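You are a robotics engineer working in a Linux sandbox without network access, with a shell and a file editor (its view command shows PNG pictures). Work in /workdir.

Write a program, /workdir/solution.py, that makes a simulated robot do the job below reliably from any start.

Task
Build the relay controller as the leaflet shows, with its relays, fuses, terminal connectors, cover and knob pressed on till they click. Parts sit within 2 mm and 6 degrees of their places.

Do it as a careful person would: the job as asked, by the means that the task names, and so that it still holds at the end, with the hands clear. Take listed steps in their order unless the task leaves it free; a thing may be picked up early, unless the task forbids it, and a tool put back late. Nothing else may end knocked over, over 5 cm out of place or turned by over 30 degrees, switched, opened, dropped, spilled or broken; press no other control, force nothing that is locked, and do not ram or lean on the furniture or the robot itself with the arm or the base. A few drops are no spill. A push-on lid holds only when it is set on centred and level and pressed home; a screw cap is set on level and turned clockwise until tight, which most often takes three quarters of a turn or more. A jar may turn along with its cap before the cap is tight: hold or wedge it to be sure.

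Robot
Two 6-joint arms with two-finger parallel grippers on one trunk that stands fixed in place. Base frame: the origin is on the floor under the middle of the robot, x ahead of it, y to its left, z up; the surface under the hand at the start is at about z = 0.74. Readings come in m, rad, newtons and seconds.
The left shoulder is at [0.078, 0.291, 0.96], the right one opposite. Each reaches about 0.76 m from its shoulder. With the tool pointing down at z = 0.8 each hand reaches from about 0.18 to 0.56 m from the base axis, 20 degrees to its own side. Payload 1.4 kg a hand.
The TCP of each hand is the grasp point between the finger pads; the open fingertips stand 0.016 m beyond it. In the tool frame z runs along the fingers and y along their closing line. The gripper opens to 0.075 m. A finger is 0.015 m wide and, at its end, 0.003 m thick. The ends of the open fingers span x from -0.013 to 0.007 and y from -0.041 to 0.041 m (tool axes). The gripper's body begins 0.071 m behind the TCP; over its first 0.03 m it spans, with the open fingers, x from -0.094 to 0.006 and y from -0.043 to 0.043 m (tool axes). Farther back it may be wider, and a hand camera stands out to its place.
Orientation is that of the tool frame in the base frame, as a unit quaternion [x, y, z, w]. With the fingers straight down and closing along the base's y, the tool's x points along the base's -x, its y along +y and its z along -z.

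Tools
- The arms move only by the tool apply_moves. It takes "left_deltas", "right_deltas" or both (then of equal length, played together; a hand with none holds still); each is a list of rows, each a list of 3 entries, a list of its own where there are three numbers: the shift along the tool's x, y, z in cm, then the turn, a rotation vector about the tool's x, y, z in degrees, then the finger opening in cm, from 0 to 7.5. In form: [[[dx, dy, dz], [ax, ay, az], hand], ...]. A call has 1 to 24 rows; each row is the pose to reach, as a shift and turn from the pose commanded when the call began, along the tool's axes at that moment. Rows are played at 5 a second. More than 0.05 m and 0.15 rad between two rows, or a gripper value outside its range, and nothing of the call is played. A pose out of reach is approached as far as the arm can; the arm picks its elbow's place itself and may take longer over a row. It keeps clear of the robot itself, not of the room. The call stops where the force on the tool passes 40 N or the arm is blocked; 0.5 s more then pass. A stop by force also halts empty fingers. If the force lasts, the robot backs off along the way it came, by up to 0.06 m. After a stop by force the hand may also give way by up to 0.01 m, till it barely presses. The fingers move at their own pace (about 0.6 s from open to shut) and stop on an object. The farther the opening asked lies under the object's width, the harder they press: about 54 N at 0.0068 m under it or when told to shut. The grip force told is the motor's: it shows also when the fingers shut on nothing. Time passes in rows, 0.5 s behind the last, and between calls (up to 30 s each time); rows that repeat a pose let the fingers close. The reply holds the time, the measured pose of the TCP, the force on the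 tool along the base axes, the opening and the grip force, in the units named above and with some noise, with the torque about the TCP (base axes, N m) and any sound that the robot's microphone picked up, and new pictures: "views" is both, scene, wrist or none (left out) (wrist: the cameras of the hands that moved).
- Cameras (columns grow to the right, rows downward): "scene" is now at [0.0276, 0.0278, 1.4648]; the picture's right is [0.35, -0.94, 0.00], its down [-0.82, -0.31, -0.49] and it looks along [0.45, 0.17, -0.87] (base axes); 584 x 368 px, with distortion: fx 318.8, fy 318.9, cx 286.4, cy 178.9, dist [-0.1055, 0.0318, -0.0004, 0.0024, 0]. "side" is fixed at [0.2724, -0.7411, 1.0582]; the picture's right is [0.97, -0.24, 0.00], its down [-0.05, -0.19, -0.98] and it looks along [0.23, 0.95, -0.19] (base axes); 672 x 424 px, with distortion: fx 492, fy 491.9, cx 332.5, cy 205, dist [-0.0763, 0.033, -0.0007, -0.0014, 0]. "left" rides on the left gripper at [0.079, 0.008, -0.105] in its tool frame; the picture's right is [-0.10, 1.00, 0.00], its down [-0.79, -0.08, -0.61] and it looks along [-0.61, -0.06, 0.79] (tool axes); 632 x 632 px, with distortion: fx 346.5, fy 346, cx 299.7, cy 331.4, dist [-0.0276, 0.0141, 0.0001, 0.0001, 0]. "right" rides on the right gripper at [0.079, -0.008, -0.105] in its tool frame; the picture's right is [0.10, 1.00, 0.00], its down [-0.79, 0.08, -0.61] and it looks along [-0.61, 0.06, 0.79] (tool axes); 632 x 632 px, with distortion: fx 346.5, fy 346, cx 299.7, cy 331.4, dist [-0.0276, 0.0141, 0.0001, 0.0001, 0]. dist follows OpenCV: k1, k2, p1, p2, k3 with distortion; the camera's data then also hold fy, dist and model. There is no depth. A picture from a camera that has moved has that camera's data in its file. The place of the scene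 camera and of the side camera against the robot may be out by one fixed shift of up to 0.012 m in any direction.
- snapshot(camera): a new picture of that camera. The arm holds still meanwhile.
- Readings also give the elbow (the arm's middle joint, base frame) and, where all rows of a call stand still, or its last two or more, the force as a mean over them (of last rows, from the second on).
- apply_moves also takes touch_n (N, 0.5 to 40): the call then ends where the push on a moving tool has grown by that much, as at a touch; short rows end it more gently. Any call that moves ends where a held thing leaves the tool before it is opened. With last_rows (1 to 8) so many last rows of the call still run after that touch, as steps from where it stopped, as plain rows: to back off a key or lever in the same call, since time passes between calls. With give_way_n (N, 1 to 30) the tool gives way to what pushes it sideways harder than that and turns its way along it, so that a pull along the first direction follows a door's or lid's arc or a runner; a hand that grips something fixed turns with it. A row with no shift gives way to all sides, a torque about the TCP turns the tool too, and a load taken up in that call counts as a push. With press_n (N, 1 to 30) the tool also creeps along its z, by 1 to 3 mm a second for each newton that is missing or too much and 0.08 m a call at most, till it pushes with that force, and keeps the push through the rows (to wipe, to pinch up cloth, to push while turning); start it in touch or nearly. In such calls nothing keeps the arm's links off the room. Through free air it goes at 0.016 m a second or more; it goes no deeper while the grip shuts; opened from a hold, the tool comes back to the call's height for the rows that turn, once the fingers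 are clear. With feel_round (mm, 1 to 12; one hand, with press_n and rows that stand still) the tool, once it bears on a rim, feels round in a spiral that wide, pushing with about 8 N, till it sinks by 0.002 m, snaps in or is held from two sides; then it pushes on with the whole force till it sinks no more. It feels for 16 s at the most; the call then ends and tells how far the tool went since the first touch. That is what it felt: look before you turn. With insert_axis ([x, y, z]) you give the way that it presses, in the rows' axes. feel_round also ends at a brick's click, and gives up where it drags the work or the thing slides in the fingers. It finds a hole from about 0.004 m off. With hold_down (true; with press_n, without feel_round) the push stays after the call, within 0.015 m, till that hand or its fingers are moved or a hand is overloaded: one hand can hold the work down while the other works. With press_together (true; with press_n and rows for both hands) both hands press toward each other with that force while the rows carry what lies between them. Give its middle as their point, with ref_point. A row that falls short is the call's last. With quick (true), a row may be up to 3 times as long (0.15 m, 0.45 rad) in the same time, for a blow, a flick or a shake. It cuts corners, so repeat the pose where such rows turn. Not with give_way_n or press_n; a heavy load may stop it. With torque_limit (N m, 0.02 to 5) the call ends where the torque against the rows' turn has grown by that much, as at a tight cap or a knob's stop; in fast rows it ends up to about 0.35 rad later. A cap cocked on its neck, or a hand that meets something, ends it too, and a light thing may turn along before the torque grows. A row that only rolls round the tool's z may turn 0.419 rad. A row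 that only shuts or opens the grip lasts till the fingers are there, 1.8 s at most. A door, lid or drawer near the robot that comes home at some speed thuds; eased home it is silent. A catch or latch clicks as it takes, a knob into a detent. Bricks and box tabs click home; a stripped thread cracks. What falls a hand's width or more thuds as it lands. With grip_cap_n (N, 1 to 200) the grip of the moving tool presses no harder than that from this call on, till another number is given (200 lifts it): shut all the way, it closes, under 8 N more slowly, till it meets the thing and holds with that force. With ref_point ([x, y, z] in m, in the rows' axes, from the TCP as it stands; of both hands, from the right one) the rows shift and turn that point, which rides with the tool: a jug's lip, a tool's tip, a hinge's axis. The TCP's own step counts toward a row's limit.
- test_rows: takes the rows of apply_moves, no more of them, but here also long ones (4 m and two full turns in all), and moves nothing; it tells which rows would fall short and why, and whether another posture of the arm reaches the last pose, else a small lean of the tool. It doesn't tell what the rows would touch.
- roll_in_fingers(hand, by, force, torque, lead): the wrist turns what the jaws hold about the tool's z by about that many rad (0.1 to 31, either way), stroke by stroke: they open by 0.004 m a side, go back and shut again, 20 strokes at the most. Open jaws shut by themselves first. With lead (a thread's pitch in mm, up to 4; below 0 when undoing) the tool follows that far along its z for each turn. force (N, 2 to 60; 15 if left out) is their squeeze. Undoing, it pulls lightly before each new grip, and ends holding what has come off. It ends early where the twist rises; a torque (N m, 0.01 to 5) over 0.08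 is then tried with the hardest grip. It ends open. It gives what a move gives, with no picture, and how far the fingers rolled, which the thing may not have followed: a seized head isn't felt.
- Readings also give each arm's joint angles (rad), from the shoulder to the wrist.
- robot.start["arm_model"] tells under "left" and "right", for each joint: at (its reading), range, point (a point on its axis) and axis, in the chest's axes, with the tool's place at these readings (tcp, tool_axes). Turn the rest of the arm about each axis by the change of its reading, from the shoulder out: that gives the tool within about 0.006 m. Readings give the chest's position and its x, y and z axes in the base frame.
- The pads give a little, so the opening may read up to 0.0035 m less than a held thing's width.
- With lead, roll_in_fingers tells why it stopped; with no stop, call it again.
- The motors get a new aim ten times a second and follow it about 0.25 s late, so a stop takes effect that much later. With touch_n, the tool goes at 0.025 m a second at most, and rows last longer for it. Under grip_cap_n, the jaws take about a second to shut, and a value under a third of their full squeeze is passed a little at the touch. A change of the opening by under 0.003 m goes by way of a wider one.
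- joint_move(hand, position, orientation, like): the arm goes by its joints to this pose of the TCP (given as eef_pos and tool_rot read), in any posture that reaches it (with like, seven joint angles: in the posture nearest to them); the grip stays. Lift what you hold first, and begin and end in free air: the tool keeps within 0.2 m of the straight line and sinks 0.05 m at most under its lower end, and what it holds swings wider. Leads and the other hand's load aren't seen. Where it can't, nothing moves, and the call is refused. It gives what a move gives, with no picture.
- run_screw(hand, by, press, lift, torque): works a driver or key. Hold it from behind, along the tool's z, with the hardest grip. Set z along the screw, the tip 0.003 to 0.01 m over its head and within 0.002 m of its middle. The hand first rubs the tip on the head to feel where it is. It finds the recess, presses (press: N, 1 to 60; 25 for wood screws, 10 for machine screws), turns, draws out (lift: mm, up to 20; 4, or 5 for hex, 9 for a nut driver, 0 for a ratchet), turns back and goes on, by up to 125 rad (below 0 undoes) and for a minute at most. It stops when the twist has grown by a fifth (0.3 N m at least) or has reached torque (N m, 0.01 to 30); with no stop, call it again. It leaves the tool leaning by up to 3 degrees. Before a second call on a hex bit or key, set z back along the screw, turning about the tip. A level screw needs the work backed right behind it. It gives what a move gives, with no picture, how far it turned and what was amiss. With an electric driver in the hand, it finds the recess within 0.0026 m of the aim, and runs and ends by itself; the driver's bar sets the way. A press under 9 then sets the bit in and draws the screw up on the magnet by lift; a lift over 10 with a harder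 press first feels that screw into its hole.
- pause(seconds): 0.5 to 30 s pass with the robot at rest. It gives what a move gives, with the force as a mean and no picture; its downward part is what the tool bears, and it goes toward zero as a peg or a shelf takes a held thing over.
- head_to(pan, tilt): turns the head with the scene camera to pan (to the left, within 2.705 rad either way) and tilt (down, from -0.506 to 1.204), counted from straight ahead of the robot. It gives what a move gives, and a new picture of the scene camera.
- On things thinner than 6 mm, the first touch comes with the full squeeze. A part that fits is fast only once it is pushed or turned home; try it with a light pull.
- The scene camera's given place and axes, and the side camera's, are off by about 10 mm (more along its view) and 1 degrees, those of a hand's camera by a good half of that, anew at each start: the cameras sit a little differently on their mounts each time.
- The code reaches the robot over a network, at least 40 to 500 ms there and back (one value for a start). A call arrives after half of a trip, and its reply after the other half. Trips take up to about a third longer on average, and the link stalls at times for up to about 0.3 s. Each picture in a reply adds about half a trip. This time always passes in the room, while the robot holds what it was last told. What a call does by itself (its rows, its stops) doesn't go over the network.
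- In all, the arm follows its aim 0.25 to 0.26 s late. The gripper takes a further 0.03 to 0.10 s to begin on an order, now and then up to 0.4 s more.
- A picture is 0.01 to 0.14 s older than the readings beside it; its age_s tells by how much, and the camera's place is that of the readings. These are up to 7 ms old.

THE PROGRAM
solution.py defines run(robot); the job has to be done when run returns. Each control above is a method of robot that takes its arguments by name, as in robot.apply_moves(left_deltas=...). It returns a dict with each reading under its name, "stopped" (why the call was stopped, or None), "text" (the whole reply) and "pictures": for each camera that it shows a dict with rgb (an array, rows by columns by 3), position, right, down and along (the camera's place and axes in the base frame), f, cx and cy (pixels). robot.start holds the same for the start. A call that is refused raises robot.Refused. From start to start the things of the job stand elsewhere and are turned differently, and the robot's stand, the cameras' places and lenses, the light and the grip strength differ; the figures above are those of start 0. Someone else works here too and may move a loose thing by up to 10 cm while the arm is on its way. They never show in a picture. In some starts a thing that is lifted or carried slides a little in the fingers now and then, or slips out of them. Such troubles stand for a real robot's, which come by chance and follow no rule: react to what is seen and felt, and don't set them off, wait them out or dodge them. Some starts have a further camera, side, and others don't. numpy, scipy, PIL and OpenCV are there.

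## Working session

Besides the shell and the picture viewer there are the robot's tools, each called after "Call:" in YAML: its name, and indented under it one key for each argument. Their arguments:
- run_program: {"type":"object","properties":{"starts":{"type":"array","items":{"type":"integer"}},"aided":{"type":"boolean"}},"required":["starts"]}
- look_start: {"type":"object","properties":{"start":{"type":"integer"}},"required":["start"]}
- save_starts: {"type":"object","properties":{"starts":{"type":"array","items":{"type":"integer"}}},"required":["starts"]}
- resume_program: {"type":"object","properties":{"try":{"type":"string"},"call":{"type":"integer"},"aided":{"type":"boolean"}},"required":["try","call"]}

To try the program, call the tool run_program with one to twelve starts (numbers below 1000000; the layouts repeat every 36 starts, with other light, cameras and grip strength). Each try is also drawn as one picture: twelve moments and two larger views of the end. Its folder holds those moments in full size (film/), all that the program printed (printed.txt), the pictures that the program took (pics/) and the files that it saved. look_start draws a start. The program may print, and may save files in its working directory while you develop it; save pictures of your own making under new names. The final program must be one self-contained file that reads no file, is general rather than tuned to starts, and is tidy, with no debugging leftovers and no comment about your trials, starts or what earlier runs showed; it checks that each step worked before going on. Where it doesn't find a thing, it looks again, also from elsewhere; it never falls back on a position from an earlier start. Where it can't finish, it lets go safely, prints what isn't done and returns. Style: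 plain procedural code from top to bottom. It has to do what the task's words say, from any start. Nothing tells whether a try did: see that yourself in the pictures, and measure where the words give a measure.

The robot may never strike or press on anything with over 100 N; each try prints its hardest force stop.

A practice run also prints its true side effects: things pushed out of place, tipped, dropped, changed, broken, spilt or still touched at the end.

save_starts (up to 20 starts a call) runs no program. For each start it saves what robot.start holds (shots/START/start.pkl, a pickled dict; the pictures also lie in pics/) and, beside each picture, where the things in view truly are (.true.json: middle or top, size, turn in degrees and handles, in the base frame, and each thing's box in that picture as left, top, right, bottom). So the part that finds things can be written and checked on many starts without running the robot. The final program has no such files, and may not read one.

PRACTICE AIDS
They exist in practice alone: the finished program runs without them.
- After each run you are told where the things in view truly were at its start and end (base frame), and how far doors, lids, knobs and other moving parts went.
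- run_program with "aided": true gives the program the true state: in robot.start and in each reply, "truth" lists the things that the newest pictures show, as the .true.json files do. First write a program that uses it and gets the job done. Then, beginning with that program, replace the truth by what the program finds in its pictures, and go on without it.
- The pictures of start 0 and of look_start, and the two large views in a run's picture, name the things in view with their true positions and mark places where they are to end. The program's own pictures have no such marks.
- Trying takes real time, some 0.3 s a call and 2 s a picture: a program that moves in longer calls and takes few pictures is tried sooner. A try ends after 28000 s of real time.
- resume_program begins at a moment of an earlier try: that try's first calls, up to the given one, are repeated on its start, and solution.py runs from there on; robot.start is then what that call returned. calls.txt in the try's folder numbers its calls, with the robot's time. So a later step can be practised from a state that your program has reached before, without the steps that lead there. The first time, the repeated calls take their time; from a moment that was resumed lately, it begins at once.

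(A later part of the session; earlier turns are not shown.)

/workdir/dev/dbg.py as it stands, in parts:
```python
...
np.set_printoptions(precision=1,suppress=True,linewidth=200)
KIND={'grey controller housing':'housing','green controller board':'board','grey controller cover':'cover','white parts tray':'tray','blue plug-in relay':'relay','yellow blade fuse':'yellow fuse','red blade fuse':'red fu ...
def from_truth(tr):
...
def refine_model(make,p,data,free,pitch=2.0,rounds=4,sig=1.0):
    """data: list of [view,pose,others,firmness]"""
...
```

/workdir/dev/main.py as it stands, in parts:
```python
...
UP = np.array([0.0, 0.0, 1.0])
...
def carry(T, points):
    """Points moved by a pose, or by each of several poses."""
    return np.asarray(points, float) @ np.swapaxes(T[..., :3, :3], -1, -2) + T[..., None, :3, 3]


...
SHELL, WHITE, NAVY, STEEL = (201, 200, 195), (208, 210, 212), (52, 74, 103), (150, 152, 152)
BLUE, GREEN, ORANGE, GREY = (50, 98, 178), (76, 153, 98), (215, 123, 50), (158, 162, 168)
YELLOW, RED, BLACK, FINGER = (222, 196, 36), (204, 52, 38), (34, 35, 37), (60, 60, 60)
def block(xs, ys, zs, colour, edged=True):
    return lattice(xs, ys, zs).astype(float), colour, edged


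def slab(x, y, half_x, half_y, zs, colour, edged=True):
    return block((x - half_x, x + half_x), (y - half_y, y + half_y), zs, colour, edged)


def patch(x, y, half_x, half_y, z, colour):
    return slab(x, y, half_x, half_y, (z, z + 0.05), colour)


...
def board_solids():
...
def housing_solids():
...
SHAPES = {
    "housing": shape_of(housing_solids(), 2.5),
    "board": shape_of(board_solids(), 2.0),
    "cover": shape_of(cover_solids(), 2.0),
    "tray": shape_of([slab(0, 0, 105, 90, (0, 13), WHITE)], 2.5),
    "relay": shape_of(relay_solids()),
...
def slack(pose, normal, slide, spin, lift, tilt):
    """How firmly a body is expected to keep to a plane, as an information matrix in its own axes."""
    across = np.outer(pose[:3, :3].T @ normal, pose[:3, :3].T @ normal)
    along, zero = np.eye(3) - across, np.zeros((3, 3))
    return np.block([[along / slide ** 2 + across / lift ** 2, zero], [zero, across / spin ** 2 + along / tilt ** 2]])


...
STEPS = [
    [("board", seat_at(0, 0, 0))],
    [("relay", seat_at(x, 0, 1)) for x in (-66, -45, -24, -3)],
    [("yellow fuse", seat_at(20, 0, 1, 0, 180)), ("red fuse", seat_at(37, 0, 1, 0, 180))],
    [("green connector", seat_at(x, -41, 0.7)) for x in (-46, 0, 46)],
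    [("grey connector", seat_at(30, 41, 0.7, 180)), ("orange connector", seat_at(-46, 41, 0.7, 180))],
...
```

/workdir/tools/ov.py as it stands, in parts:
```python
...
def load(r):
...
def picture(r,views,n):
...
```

```bash
cd /workdir; export OMP_NUM_THREADS=1; python tools/lg.py 031_start118 180 192 -v | cut -c1-150; grep -E "^(18[0-9]|19[0-4]) " runs/031_start118/moves.txt; python tools/ov.py r031_start118 186 191 r031_start137 443 452 461:f r031_start112 497
```

```text
180 = True
180 insert left
180 approach
183 refit view183 relay 0.66 (281.6,171.1,821.3 y65.6 t0.7) [ 0.7 -0.  -0.1  0.2 -0.4  0.1]
183 refit view183 unit 0.76 (395.8,165.6,738.9 y64.7 t0.7) [ 0.1 -0.6 -1.1  0.4  0.5 -0.3]
186 refit view186 unit 0.73 (396.8,166.4,738.6 y64.7 t0.4) [ 1.2 -0.6 -0.3 -0.6 -0.1  0. ]
186 = True
186 engage left
191 refit view191 unit 0.69 (398.1,168.1,737.2 y64.8 t0.1) [ 2.2 -0.4 -1.4  0.1 -0.4  0.2]
191 fit view191 relay 0.56 (378.2,120.4,771.7 y64.2 t3.0) [-0.2  0.1  0.4  0.1  0.4 -0.3]
191 held_misfit  -> [[-6.7 -2.3  0. ] -0.62 23.45]

180 364.4 left rows 4 F[0.  0.5 1.2] gap 28.0 pos [241.6  38.4 779.3] 
181 369.7 left rows 23 F[ 0.8 -1.1  0. ] gap 28.0 pos [270.3 176.  861.8] 
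182 370.8 left rows 2 F[0.5 0.3 0.1] gap 28.0 pos [270.3 174.2 864. ] 
184 372.7 left rows 4 F[-2.7  1.6 -0.3] gap 28.0 pos [367.9 134.  869.8] 
185 375.4 left rows 10 F[ 0.4  0.4 -0.1] gap 28.0 pos [365.  125.5 820.2] 
187 378.3 left rows 9 F[-0.5 -0.4  6.5] gap 28.0 pos [367.  128.2 816.3] 
188 380.8 left rows 9 F[-1.  -0.1 10.8] gap 28.0 pos [367.9 129.  815.8] 
189 383.4 left rows 10 F[-1.7  1.4 18.9] gap 27.9 pos [368.  128.4 814.9] 
190 385.3 left rows 6 F[-2.   1.9 20. ] gap 27.9 pos [368.9 128.6 814.6] 
192 387.9 left rows 7 F[-0.6 -0.4 20.5] gap 27.9 pos [370.8 132.6 813.7] 
193 389.6 left rows 5 F[-1.   2.8 25.8] gap 27.9 pos [370.8 132.3 812.2] Traceback (most recent call last):
  File "/workdir/tools/ov.py", line 46, in <module>
    n=int(a.split(':')[0]);opt=a.split(':')[1] if ':' in a else '';v=picture(r,views,n);F=fits.get(n,[])
                                                                     ~~~~~~~^^^^^^^^^^^
  File "/workdir/tools/ov.py", line 16, in picture
    v=dict(views[n][0]);cam=v['hand'] or 'scene'
           ~~~~~^^^
KeyError: 443
```

```bash
cd /workdir; export OMP_NUM_THREADS=1; sed -i "s/n=int(a.split(':')\[0\]);/n=min(k for k in views if k>=int(a.split(':')[0]));/" tools/ov.py; python tools/ov.py r031_start118 186 191 r031_start137 446 452 461:f r031_start112 497;  python tools/lg.py 031_start137 441 472 -v | cut -c1-190 | grep -v " fit view"
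```

```text
441 refit view441 unit 0.78 (383.7,75.4,742.0 y54.5 t1.4) [-0.3 -0.3  1.8 -0.1  0.2  0.1]
441 seated_lift  -> -0.28
441 = True
441 = None
441 CHECKPOINT 441
441 mount yellow fuse
441 locate yellow fuse
441 inspect <yellow fuse (458.1,-122.8,740.0 y0.0)> 0
444 notice view444 -> [<tray (426.3,-197.6,740.0 y90.7)> <housing (382.7,73.6,740.0 y54.9)> <red fuse (526.1,-54.7,740.0 y0.0)> <yellow fuse (444.4,-87.7,740.0 y0.0)>]
444 identify view444 yellow fuse 0.84 (440.3,-93.9,742.8 y-179.3 t1.7) ['10.55', '10.55', '9.84']
444 = False
444 inspect <yellow fuse (439.7,-93.8,740.0 y-179.3)> 0
448 best_fit view448 tray 0.92 (429.7,-200.2,748.7 y90.5 t1.6)
448 notice view448 -> [<tray (429.7,-200.2,740.0 y90.5)> <grey connector (634.0,-332.0,740.0 y0.0)> <yellow fuse (454.6,-110.6,740.0 y0.0)> <red fuse (531.1,-51.2,740.0 y0.0)>]
448 identify view448 yellow fuse 0.72 (442.8,-99.2,750.5 y-179.3 t2.3) ['10.73', '10.73', '10.73']
448 = True
448 = <yellow fuse (442.5,-98.6,753.0 y-179.3)>
448 plan <yellow fuse (442.5,-98.6,753.0 y-179.3)> -> [right w29 grip[  0.   0. 180.]@[ 0.7  0.  31. ] ->(283.0,118.0,740.0 y150.0) cost 69 goal None margins [10 10]]
448 take <yellow fuse (442.5,-98.6,753.0 y-179.3)>
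454 refit view454 yellow fuse 0.43 (436.6,-94.5,752.2 y-179.4 t2.0) [ 5.8 -4.1 -0.8 -0.2  1.9 -0.1]
458 = True
458 put right (283.0,118.0,740.0 y150.0) 10
459 !! {'heard': 'thud'} [-0.2 -1.2 -3.3]
461 refit view461 yellow fuse 0.41 (285.0,125.0,778.3 y148.3 t7.9) [-1.2  0.3 -0.5 -0.3  6.2 -0.2]
465 !! {'stopped': 'stopped in row 1 (right hand): the force on the tool passed its limit at 40 N (the readings are from after the stop); the commanded pose is now the measured one'} [-0.8  
466 let_go  -> <yellow fuse (282.0,126.4,765.8 y150.0 t2.9)>
466 = True
466 locate yellow fuse
466 inspect <yellow fuse (283.0,118.0,740.0 y150.0)> 0
467 !! {'heard': 'thud, thud'} [ 1.2  0.1 -1.3]
470 notice view470 -> [<housing (383.1,72.3,740.0 y54.3)> <green connector (328.4,163.2,740.0 y138.1)> <green connector (271.8,6.7,740.0 y0.0)> <red fuse (518.8,-43.8,740.0 y0.0)> <green con
470 = False
472 best_fit view472 tray 0.07 (280.3,12.8,762.0 y147.2 t9.0)
472 notice view472 -> list8 | tray(430,-200), cover(477,370), leaflet(756,98), red fuse?(524,-48), knob?(572,352), green co(328,163), green co?(527,31), housing(379,77), grey con?(436,56), k
```

View /workdir/v.png

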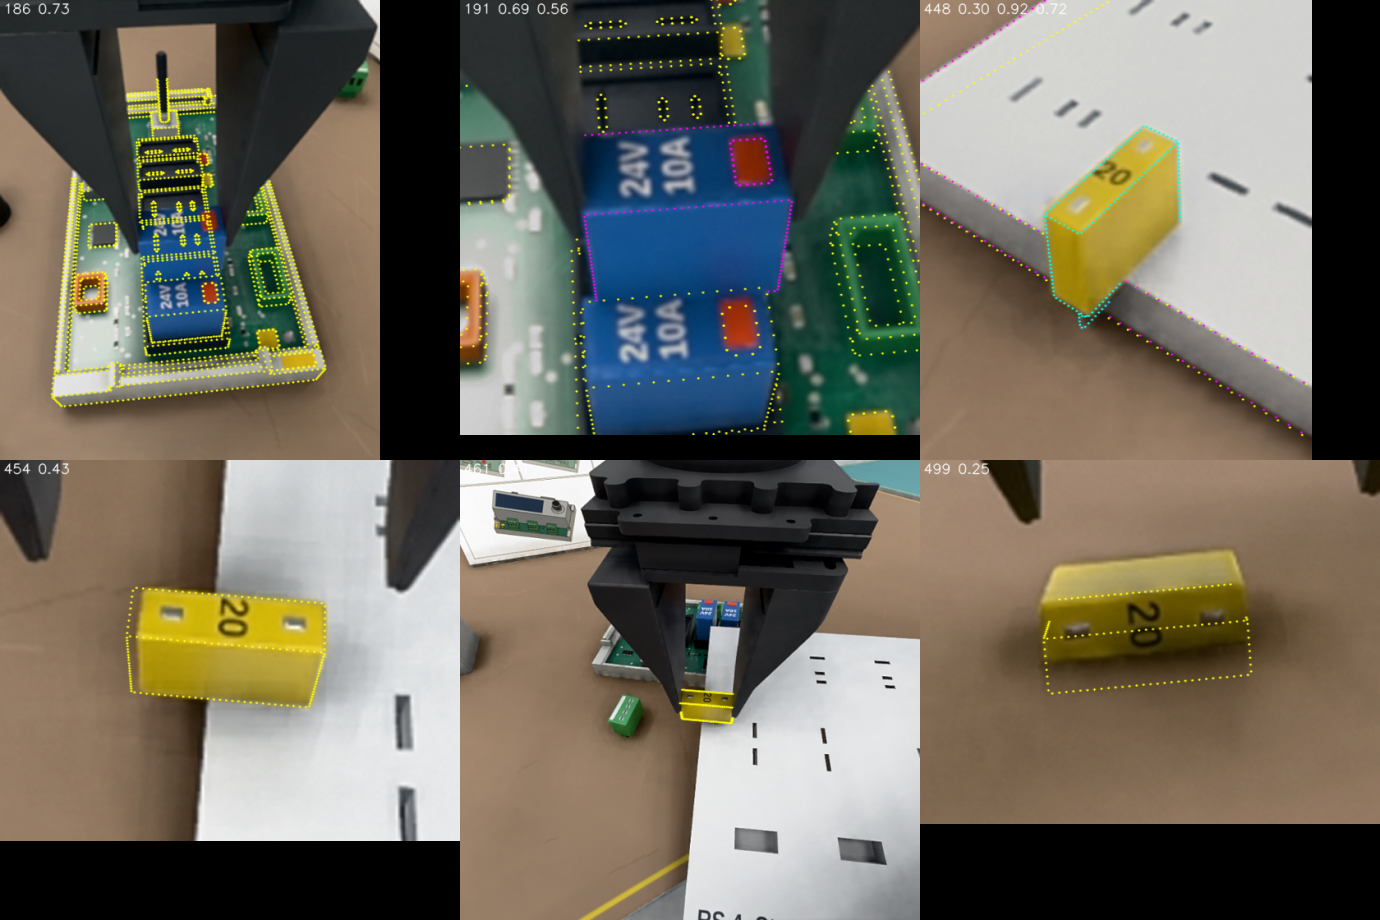

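```bash
cd /workdir; export OMP_NUM_THREADS=1; python tools/lg.py 031_start112 543 569 -v | cut -c1-150 | grep -E "fit|misfit"; python tools/lg.py 031_start108 197 207 -v | grep -E "notice|inspect" | cut -c1-190 | head -4; grep notice runs/031_start108/log.txt | grep '|' | head -2 | cut -c1-520; tail -4 runs/031_start142/moves.txt | cut -c1-300; python tools/ov.py r031_start112 556 565 568 r031_start108 198:f 199:f r031_start142 396
```

```text
543 fit view543 tray 1.00 (472.5,-60.3,738.9 y88.8 t0.6) [-0.4 -0.1 -1.1  0.1  0.6 -0.1]
549 refit view549 yellow fuse 0.76 (347.2,-242.8,749.6 y120.4 rest1 t1.1) [-5.6 -1.2 -1.7 -0.3  1.1  0.3]
557 refit view557 yellow fuse 0.69 (312.2,555.7,825.3 y-47.9 t4.3) [ 0.3  0.   2.7  0.  -4.6  0.3]
557 refit view557 unit 0.79 (400.2,611.5,743.6 y132.5 t0.7) [ 1.7  0.8  3.6 -0.6 -0.3  0.5]
560 refit view560 unit 0.75 (401.6,610.3,743.8 y132.3 t1.1) [-1.9 -0.2  0.3 -0.5  0.1 -0.2]
565 refit view565 unit 0.75 (399.7,612.3,744.1 y132.5 t1.0) [ 2.8 -0.   0.3  0.2 -0.2  0.2]
565 fit view565 yellow fuse 0.56 (388.9,625.4,762.0 y-47.6 t1.6) [ 0.6 -0.   0.1  0.  -0.7  0. ]
565 held_misfit  -> [[-2.9 -1.2  0. ] -0.04 6.37]
568 refit view568 unit 0.72 (396.7,614.3,740.9 y132.4 t1.5) [ 3.5  0.9 -3.2 -0.3 -0.5 -0.1]
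568 fit view568 yellow fuse 0.56 (385.5,627.0,756.2 y-47.8 t1.5) [ 0.6 -0.   0.1  0.  -0.7  0. ]
568 held_misfit  -> [[-2.9 -0.5  0. ] -0.18 3.50]
199 notice view199 -> list11 | tray(483,-203), cover(730,273), leaflet(841,-112), grey con(355,32), yellow f(353,-51), red fuse?(506,59), knob?(591,206), orange c?(612,-86), green co(414,-48
200 notice view200 -> list12 | tray(479,-198), cover(726,276), leaflet(841,-112), grey con(355,32), yellow f?(344,-42), red fuse?(503,62), knob?(589,209), orange c?(609,-82), green co(414,-4
201 notice view201 -> list11 | tray(483,-207), cover(730,268), leaflet(841,-112), grey con(355,32), yellow f?(348,-50), red fuse?(507,54), knob?(591,202), orange c?(614,-90), green co(414,-4
202 notice view202 -> list11 | tray(483,-203), cover(729,272), leaflet(841,-112), grey con(355,32), yellow f?(347,-45), red fuse?(506,58), knob?(591,206), orange c?(613,-86), green co(414,-4
  37   71.6   notice view37 -> list15 | tray(483,-203), board(433,334), cover(730,273), housing(637,60), leaflet(841,-112), grey con?(354,32), yellow f?(347,-45), red fuse?(507,59), relay?(473,-44), relay?(411,2), relay?(556,189), knob?(589,205), orange c?(612,-86), green co?(411,-43), green co?(477,153), green co?(351,138) 
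 199  382.2     notice view199 -> list11 | tray(483,-203), cover(730,273), leaflet(841,-112), grey con(355,32), yellow f(353,-51), red fuse?(506,59), knob?(591,206), orange c?(612,-86), green co(414,-48), green co?(477,153), green co(352,134), housing(426,553) 
403 807.4 left rows 6 F[ 0.  -0.1  1.4] gap 0.0 pos [364.3 535.1 804.1] 
404 810.0 left rows 9 F[ 0.2 -0.3 22. ] gap 0.0 pos [362.5 536.4 799.7] 
405 812.1 left rows 7 F[ 0.  -1.6  5.3] gap 0.0 pos [364.3 536.9 802.1] 
406 813.5 left rows 3 F[ 1.2  0.9 -0.9] gap 30.4 pos [361.3 539.3 819.2] 
```

View /workdir/v.png

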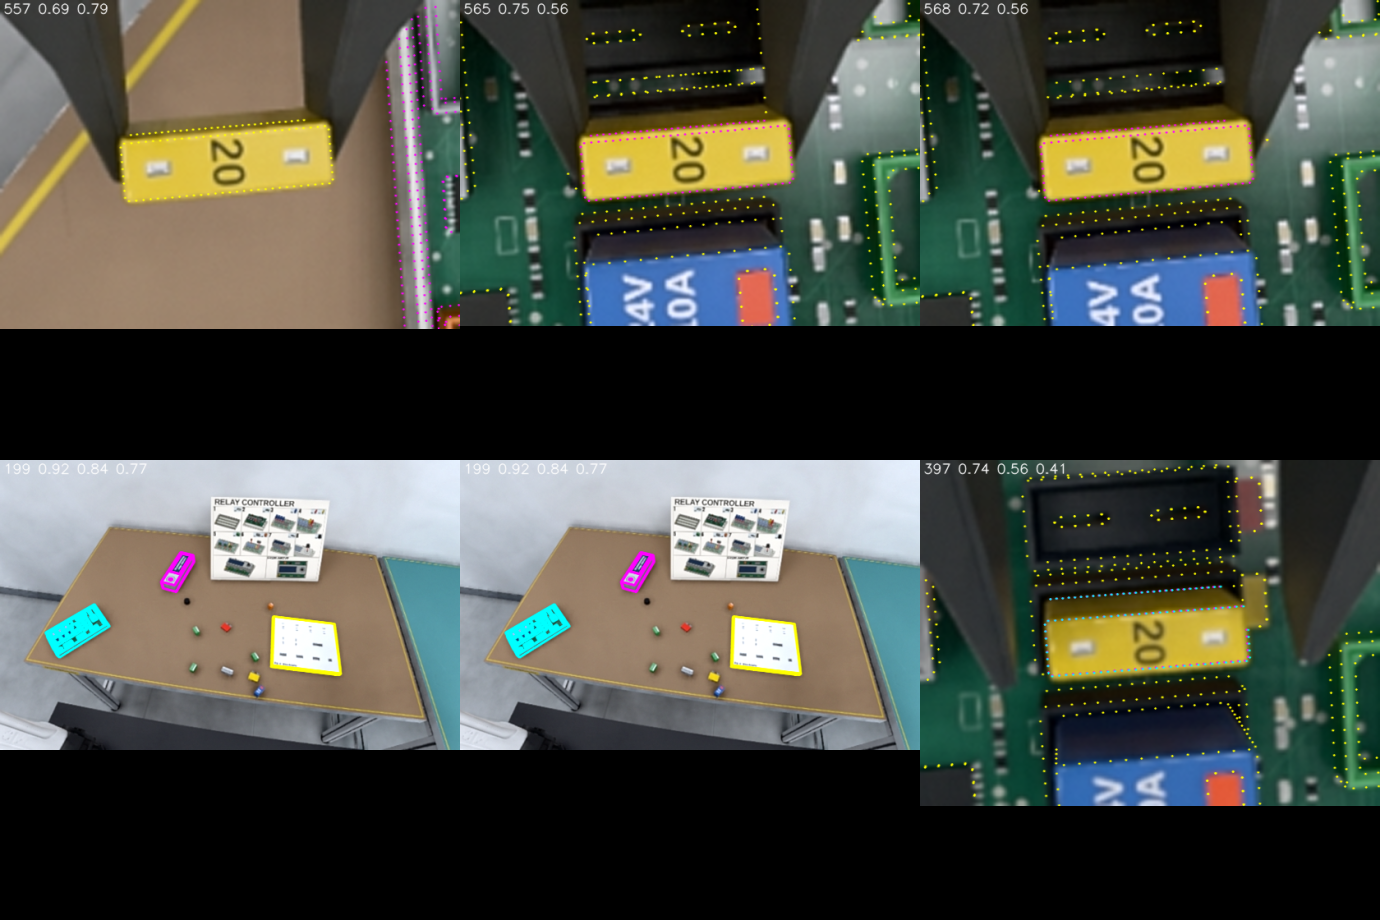

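```bash
cd /workdir; export OMP_NUM_THREADS=1; grep -E "^(38[6-9]|39[0-9]|40[0-9]) " runs/031_start142/moves.txt | cut -c1-200; python tools/lg.py 031_start142 389 407 -v | cut -c1-200; python tools/ov.py r031_start142 397:fn 398:fn 402:fn
```

```text
387 776.8 left rows 7 F[ 1.8 -0.6  2.3] gap 27.5 pos [352.6 537.6 791.9] 
388 778.6 left rows 5 F[ 0.4 -1.7  7.9] gap 27.5 pos [352.1 537.9 788.5] 
390 781.7 left rows 8 F[ 0.4 -0.5 17.1] gap 27.5 pos [350.7 538.3 782.4] 
391 784.1 left rows 8 F[-0.2  0.2 22.7] gap 27.5 pos [350.7 538.1 781.7] 
392 785.8 left rows 5 F[0.6 0.9 7. ] gap 27.5 pos [351.9 537.6 784.2] 
394 788.7 left rows 7 F[ 0.5 -0.4  1.9] gap 27.5 pos [352.8 537.2 786.6] 
395 790.3 left rows 4 F[-0.1 -0.3  0.5] gap 37.7 pos [352.5 537.7 785.3] 
396 791.9 left rows 4 F[ 0.4  0.5 -0.9] gap 37.7 pos [352.4 537.5 806.5] 
398 795.6 left rows 11 F[ 0.1 -0.3  2.6] gap 3.3 pos [359.6 512.5 849.5] 
399 798.4 left rows 10 F[-0.2  0.5 12. ] gap 3.3 pos [361.3 516.2 844.8] {'heard': 'snap'}
401 802.2 left rows 10 F[-2.2  2.4 25.7] gap 3.5 pos [359.8 520.3 838.3] 
402 805.4 left rows 10 F[1.6 0.4 0.3] gap 0.0 pos [362.7 528.6 811.6] {'stopped': 'stopped in row 10 (left hand): the held thing left the tool; the commanded pose is now the measured one'}
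403 807.4 left rows 6 F[ 0.  -0.1  1.4] gap 0.0 pos [364.3 535.1 804.1] 
404 810.0 left rows 9 F[ 0.2 -0.3 22. ] gap 0.0 pos [362.5 536.4 799.7] 
405 812.1 left rows 7 F[ 0.  -1.6  5.3] gap 0.0 pos [364.3 536.9 802.1] 
406 813.5 left rows 3 F[ 1.2  0.9 -0.9] gap 30.4 pos [361.3 539.3 819.2] 
389 refit view389 unit 0.70 (367.0,519.3,739.7 y125.1 t1.8) [ 1.5  0.5 -2.3 -0.  -0.4 -0.2]
389 fit view389 yellow fuse 0.57 (355.6,535.5,756.9 y-54.9 t1.3) [-0.1  0.   0.1  0.  -0.4  0.1]
389 held_misfit  -> [[ 0.4 -0.1  0. ] 0.04 5.07]
389 press
393 refit view393 unit 0.68 (367.5,519.1,739.4 y125.1 t2.0) [-0.5 -0.3 -0.3 -0.1 -0.1  0.1]
393 fit view393 yellow fuse 0.57 (355.8,535.3,752.4 y-54.5 t1.2) [-0.1  0.   0.1  0.  -0.4  0. ]
393 held_misfit  -> [[0.4 0.2 0. ] 0.35 0.87]
393 = True
393 = True
396 let_go  -> <yellow fuse (355.6,534.1,754.7 y-54.3 t1.0)>
397 refit view397 unit 0.74 (368.4,517.8,742.3 y125.4 t1.5) [-1.4  0.   2.9 -0.   0.5  0.3]
397 fit view397 yellow fuse 0.56 (356.6,534.1,755.1 y-54.6 t1.3) [-0.4 -0.   0.8  0.2 -0.3 -0. ]
397 fit view397 yellow fuse 0.41 (356.5,534.2,756.4 y-54.6 t1.3) [-0.5 -0.  -1.   0.2 -0.4 -0.1]
397 seated_lift  -> 0.85
397 push_home left
399 !! {'heard': 'snap'} [-0.2  0.5 12. ]
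400 refit view400 unit 0.12 (368.3,517.6,740.9 y125.3 t3.1) [-0.2  0.2 -1.4 -0.8 -1.4 -0.1]
402 !! {'stopped': 'stopped in row 10 (left hand): the held thing left the tool; the commanded pose is now the measured one'} [1.6 0.4 0.3]
406 = None
407 refit view407 unit 0.23 (366.6,516.2,743.5 y126.3 t1.4) [-0.2  2.3  1.3 -0.8  1.2  0.9]
407 fit view407 yellow fuse 0.08 (356.9,533.8,754.6 y-55.7 t2.0) [ 0.  -0.   0.2 -1.2  0.6 -1.1]
407 fit view407 yellow fuse 0.06 (356.9,533.7,757.4 y-54.2 t1.1) [ 0.1 -0.   0.1  0.4 -0.8  0.4]
407 seated_lift  -> None
407 = True
407 = None
407 CHECKPOINT 407
407 mount red fuse
407 locate red fuse
407 inspect <red fuse (575.6,-286.3,740.0 y0.0)> 0

  File "/workdir/dev/wrap.py", line 117, in run
    else: M.run(robot)
          ~~~~~^^^^^^^
  File "/workdir/dev/main.py", line 1750, in run
    withdraw()
    ~~~~~~~~^^
  File "/workdir/dev/wrap.py", line 56, in g
    try: r=f(*a,**k)
           ~^^^^^^^^
  File "/workdir/dev/main.py", line 1736, in withdraw
    park(hand)
    ~~~~^^^^^^
  File "/workdir/dev/main.py", line 1283, in park
    arms[hand]["parked"] = fly(hand, shift(110, 555 * SIDE[hand], 1000) @ pointing(79 * SIDE[hand]), 75)
                           ~~~^^^^^^^^^^^^^^^^^^^^^^^^^^^^^^^^^^^^^^^^^^^^^^^^^^^^^^^^^^^^^^^^^^^^^^^^^^
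  File "/workdir/dev/main.py", line 1278, in fly
    return play(hand, path + [down], gap)
  File "/workdir/dev/main.py", line 602, in play
    return drive(hand, inverse(hand, np.array(path)), gap, **options)
  File "/workdir/dev/main.py", line 591, in drive
    link["reply"] = listen(link["robot"].apply_moves(**{hand + "_deltas": rows}, **options))
                           ~~~~~~~~~~~~~~~~~~~~~~~~~^^^^^^^^^^^^^^^^^^^^^^^^^^^^^^^^^^^^^^^
  File "/workdir/dev/wrap.py", line 40, in call
    try: r=f(**kw)
           ~^^^^^^
    return self._answer()
           ~~~~~~~~~~~~^^
Refused: row 1 steps farther than a row can; nothing moved
```

```bash
cd /workdir; python tools/lg.py 031_start112 271 312 -v | grep -E "refit|fit view" | sed -E 's/ \[.*//' | paste - - | cut -c1-150; grep -E "^(27[4-9]|28[0-9]|29[0-9]|30[0-9]) " runs/031_start112/moves.txt | cut -c1-200
```

```text
271 refit view271 unit 0.83 (403.0,611.0,742.6 y132.0 t1.1)	276 refit view276 unit 0.81 (401.5,612.4,742.8 y132.3 t1.2)
276 fit view276 relay 0.68 (417.8,594.6,758.3 y132.0 t1.7)	279 refit view279 unit 0.80 (400.3,612.7,741.6 y132.2 t1.2)
279 fit view279 relay 0.68 (416.5,594.8,756.7 y132.1 t1.7)	283 refit view283 unit 0.79 (400.7,612.0,741.6 y132.2 t1.2)
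283 fit view283 relay 0.69 (416.8,593.9,756.7 y132.1 t1.4)	287 refit view287 unit 0.78 (400.4,612.2,741.4 y132.2 t1.1)
287 fit view287 relay 0.66 (416.3,594.4,756.5 y131.8 t1.3)	291 refit view291 unit 0.80 (401.1,611.6,741.5 y132.1 t1.2)
291 fit view291 relay 0.67 (416.9,593.5,756.6 y132.4 t1.4)	295 refit view295 unit 0.80 (400.7,612.0,741.4 y132.2 t1.2)
295 fit view295 relay 0.66 (416.5,594.1,756.5 y132.3 t1.4)	299 refit view299 unit 0.80 (401.3,611.5,741.4 y132.1 t1.2)
299 fit view299 relay 0.68 (417.3,593.5,756.5 y132.6 t1.4)	303 refit view303 unit 0.80 (400.5,612.5,741.4 y132.2 t1.2)
303 fit view303 relay 0.66 (416.5,594.7,756.6 y132.0 t1.4)	307 refit view307 unit 0.80 (401.5,611.1,741.5 y132.1 t1.2)
307 fit view307 relay 0.69 (418.0,592.5,756.6 y132.0 t1.3)	311 refit view311 unit 0.80 (401.5,611.1,741.4 y132.1 t1.1)
311 fit view311 relay 0.69 (418.1,592.8,756.5 y132.1 t1.4)	
274 535.3 left rows 4 F[-0.4 -0.5 -0.4] gap 28.1 pos [414.5 596.  801. ] 
275 537.2 left rows 6 F[0.  0.  2.9] gap 28.1 pos [414.4 596.2 797.5] 
277 540.0 left rows 7 F[0.7 0.2 3.1] gap 28.1 pos [413.2 595.9 797. ] 
278 541.7 left rows 5 F[ 1.1  1.4 10.2] gap 28.1 pos [412.9 596.3 796.1] 
280 544.0 left rows 4 F[-0.6 -0.2  3.1] gap 28.1 pos [413.7 595.8 797.1] 
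281 546.1 left rows 7 F[3.3 4.1 3.7] gap 28.1 pos [413.8 595.8 797.4] 
282 547.8 left rows 5 F[-0.3 -0.8  9.7] gap 28.1 pos [413.3 595.5 795.9] 
284 550.1 left rows 4 F[-0.2  0.2  4.3] gap 28.1 pos [413.5 596.1 797. ] 
285 552.2 left rows 7 F[1.3 0.4 3.5] gap 28.1 pos [412.2 597.1 797. ] 
286 554.0 left rows 5 F[-0.2 -0.6 10.4] gap 28.1 pos [412.7 596.2 796.1] 
288 556.2 left rows 4 F[-0.7 -1.   2.3] gap 28.1 pos [413.6 595.3 796.9] 
289 558.3 left rows 7 F[-0.4 -0.7  2.6] gap 28.1 pos [414.5 594.2 797.3] 
290 560.1 left rows 5 F[-1.  -0.4 10.5] gap 28.1 pos [413.2 595.4 795.9] 
292 562.3 left rows 4 F[1.4 0.9 4.2] gap 28.1 pos [413.2 596.  797.1] 
293 564.5 left rows 7 F[-0.6 -0.3  3.4] gap 28.1 pos [412.5 597.3 797.1] 
294 566.2 left rows 5 F[-1.  -0.3  9.5] gap 28.1 pos [412.8 596.  795.9] 
296 568.4 left rows 4 F[-0.4 -0.7  3.7] gap 28.1 pos [414.3 595.1 796.7] 
297 570.5 left rows 7 F[-1.2  1.2  3.7] gap 28.1 pos [415.  594.2 797.1] 
298 572.3 left rows 5 F[-0.6 -1.   9.3] gap 28.1 pos [413.7 595.3 796. ] 
300 574.5 left rows 4 F[-0.3  0.1  4.6] gap 28.1 pos [413.9 595.9 796.9] 
301 576.7 left rows 7 F[-0.2 -0.6  4.4] gap 28.1 pos [412.8 597.2 797. ] 
302 578.4 left rows 5 F[1.6 1.2 8.4] gap 28.1 pos [412.4 597.1 796. ] 
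304 580.7 left rows 4 F[1.  0.8 5.7] gap 28.1 pos [414.5 595.  797. ] 
305 582.8 left rows 7 F[-1.5 -0.7  3.9] gap 28.1 pos [415.4 593.5 797.1] 
306 584.6 left rows 5 F[-0.7 -0.9 10. ] gap 28.1 pos [414.3 594.4 795.9] 
308 586.8 left rows 4 F[-0.8  0.2  5.3] gap 28.1 pos [414.9 594.6 796.9] 
309 589.0 left rows 7 F[-1.1  0.1  3.6] gap 28.1 pos [414.3 596.1 796.9] 
```

```bash
cd /workdir; export OMP_NUM_THREADS=1
cat > tools/dims.py <<'EOF'
import sys; sys.path[:0]=['/workdir/dev','/workdir/tools']
from ov import *
from dbg import refine_model
def parts(p):
    R=[slab(0,0,p['rx'],p['ry'],(6,p['rz']),BLUE),patch(0,-9.55,4,2.55,p['rz']+.2,RED)]
    F=lambda c:[slab(0,0,p['fx'],p['fy'],(8,p['fz']),c)]
    def C(n,c):
        half=p['cx']+2.52*n
        holes=[block((x-1.5,x+1.5),(-p['cy']-.05,-p['cy']),(12.5,18.5),BLACK) for x in 5.1*(np.arange(n)-(n-1)/2)]
        return [slab(0,0,half,p['cy'],(7,p['cz']),c),patch(0,-4.7,half-1.1,1.5,p['cz']+.2,WHITE)]+holes
    return {'relay':R,'yellow fuse':F(YELLOW),'red fuse':F(RED),'green connector':C(4,GREEN),'orange connector':C(2,ORANGE),'grey connector':C(6,GREY)}
T=[x for s in STEPS for x in s]
def maker(n):
    def make(p):
        P=parts(p);S=housing_solids()+[(carry(T[0][1][0],c),k,e) for c,k,e in board_solids()]
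        for kind,seat in T[1:n]: S+=[(carry(seat[0],c),k,e) for c,k,e in P[kind]]
        return S
    return make
counts=np.cumsum([len(housing_solids())]+[len(SHAPES[k]['solids']) for k,_ in T])
data={}
for r in sys.argv[1:]:
    views,fits=load(r)
    for n,F in fits.items():
        if [f[0] for f in F]==['refit','fit','fit'] and F[0][3]>.6 and len(F[0][1]['solids']) in counts:
            k=list(counts).index(len(F[0][1]['solids']))+1
            if 2<=k<=12:
                v=picture(r,views,n);data.setdefault(k,[]).append([v,F[0][2],v['screens'],slack(F[0][2],UP,4,2,2,1)])
p=dict(rx=7,ry=14.5,rz=32,fx=4,fy=14.5,fz=29,cx=1.5,cy=7,cz=24)
for k in sorted(data):
    free=['rx','ry','rz']+['fx','fy','fz']*(k>5)+['cx','cy','cz']*(k>7)
    print(k,len(data[k]));refine_model(maker(k),p,data[k],free,2.0,3)
EOF
python tools/dims.py 030_start24 031_start1{08,12,15,37,39,42} 2>&1 | cut -c1-200
```

```text
2 7
[78 79 83 85 85 86 86]
rx=6.88±0.02, ry=14.43±0.02, rz=31.32±0.04
3 7
[78 79 80 82 85 85 87]
rx=6.86±0.01, ry=14.39±0.01, rz=31.92±0.03
4 7
[72 72 74 75 76 77 86]
rx=6.89±0.01, ry=14.41±0.01, rz=31.88±0.03
5 6
[74 75 75 78 78 78]
rx=6.93±0.01, ry=14.44±0.01, rz=31.86±0.03
6 4
[71 72 77 79]
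rx=6.85±0.01, ry=14.38±0.01, rz=31.65±0.03, fx=4.45±0.02, fy=14.60±0.05, fz=28.00±0.12
7 2
[79 83]
rx=6.87±0.02, ry=14.39±0.02, rz=31.62±0.03, fx=4.36±0.02, fy=14.53±0.04, fz=28.71±0.11
8 1
[71]
rx=6.91±0.02, ry=14.30±0.03, rz=31.81±0.05, fx=4.32±0.02, fy=14.38±0.04, fz=29.32±0.12, cx=1.52±0.06, cy=7.12±0.05, cz=23.97±0.11
9 1
[75]
rx=6.85±0.03, ry=14.61±0.07, rz=31.82±0.05, fx=4.31±0.04, fy=14.33±0.20, fz=28.74±0.16, cx=1.38±0.03, cy=6.92±0.03, cz=23.98±0.05
10 1
[74]
rx=6.64±0.86, ry=13.90±0.52, rz=32.00±1.00, fx=4.28±0.05, fy=14.15±0.05, fz=29.26±0.07, cx=1.44±0.04, cy=7.11±0.02, cz=24.22±0.07
11 1
[78]
rx=6.87±0.02, ry=14.32±0.02, rz=31.70±0.04, fx=4.43±0.02, fy=14.31±0.04, fz=29.42±0.14, cx=1.40±0.03, cy=6.80±0.02, cz=23.78±0.05
12 1
[76]
rx=6.92±0.02, ry=14.35±0.02, rz=31.31±0.07, fx=4.19±0.03, fy=14.39±0.02, fz=28.69±0.06, cx=1.37±0.02, cy=6.82±0.03, cz=23.95±0.04
```

```bash
cd /workdir && ls && wc -l src/*.py && cat build.sh
```

```text
Gt.pkl
build.sh
dev
ffit.pkl
lay_a.png
lay_b.png
pics
runs
shots
solution.py
src
start0
state_a.pkl
state_b.pkl
state_c.pkl
state_d.pkl
state_e.pkl
state_f.pkl
state_g.pkl
state_h.pkl
state_i.pkl
state_j.pkl
stiff.pkl
tools
v.png
v2.png
v3.png
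  139 src/a_base.py
  137 src/b_shapes.py
  271 src/c_vision.py
  149 src/d_motion.py
   77 src/e_calib.py
   81 src/f_parts.py
   66 src/g_room.py
  136 src/h_plan.py
   24 src/i_unit.py
  146 src/j_world.py
  275 src/k_hands.py
  249 src/l_fit.py
 1750 total
#!/bin/bash
cd /workdir; cat src/[a-z]_*.py > dev/main.py
```

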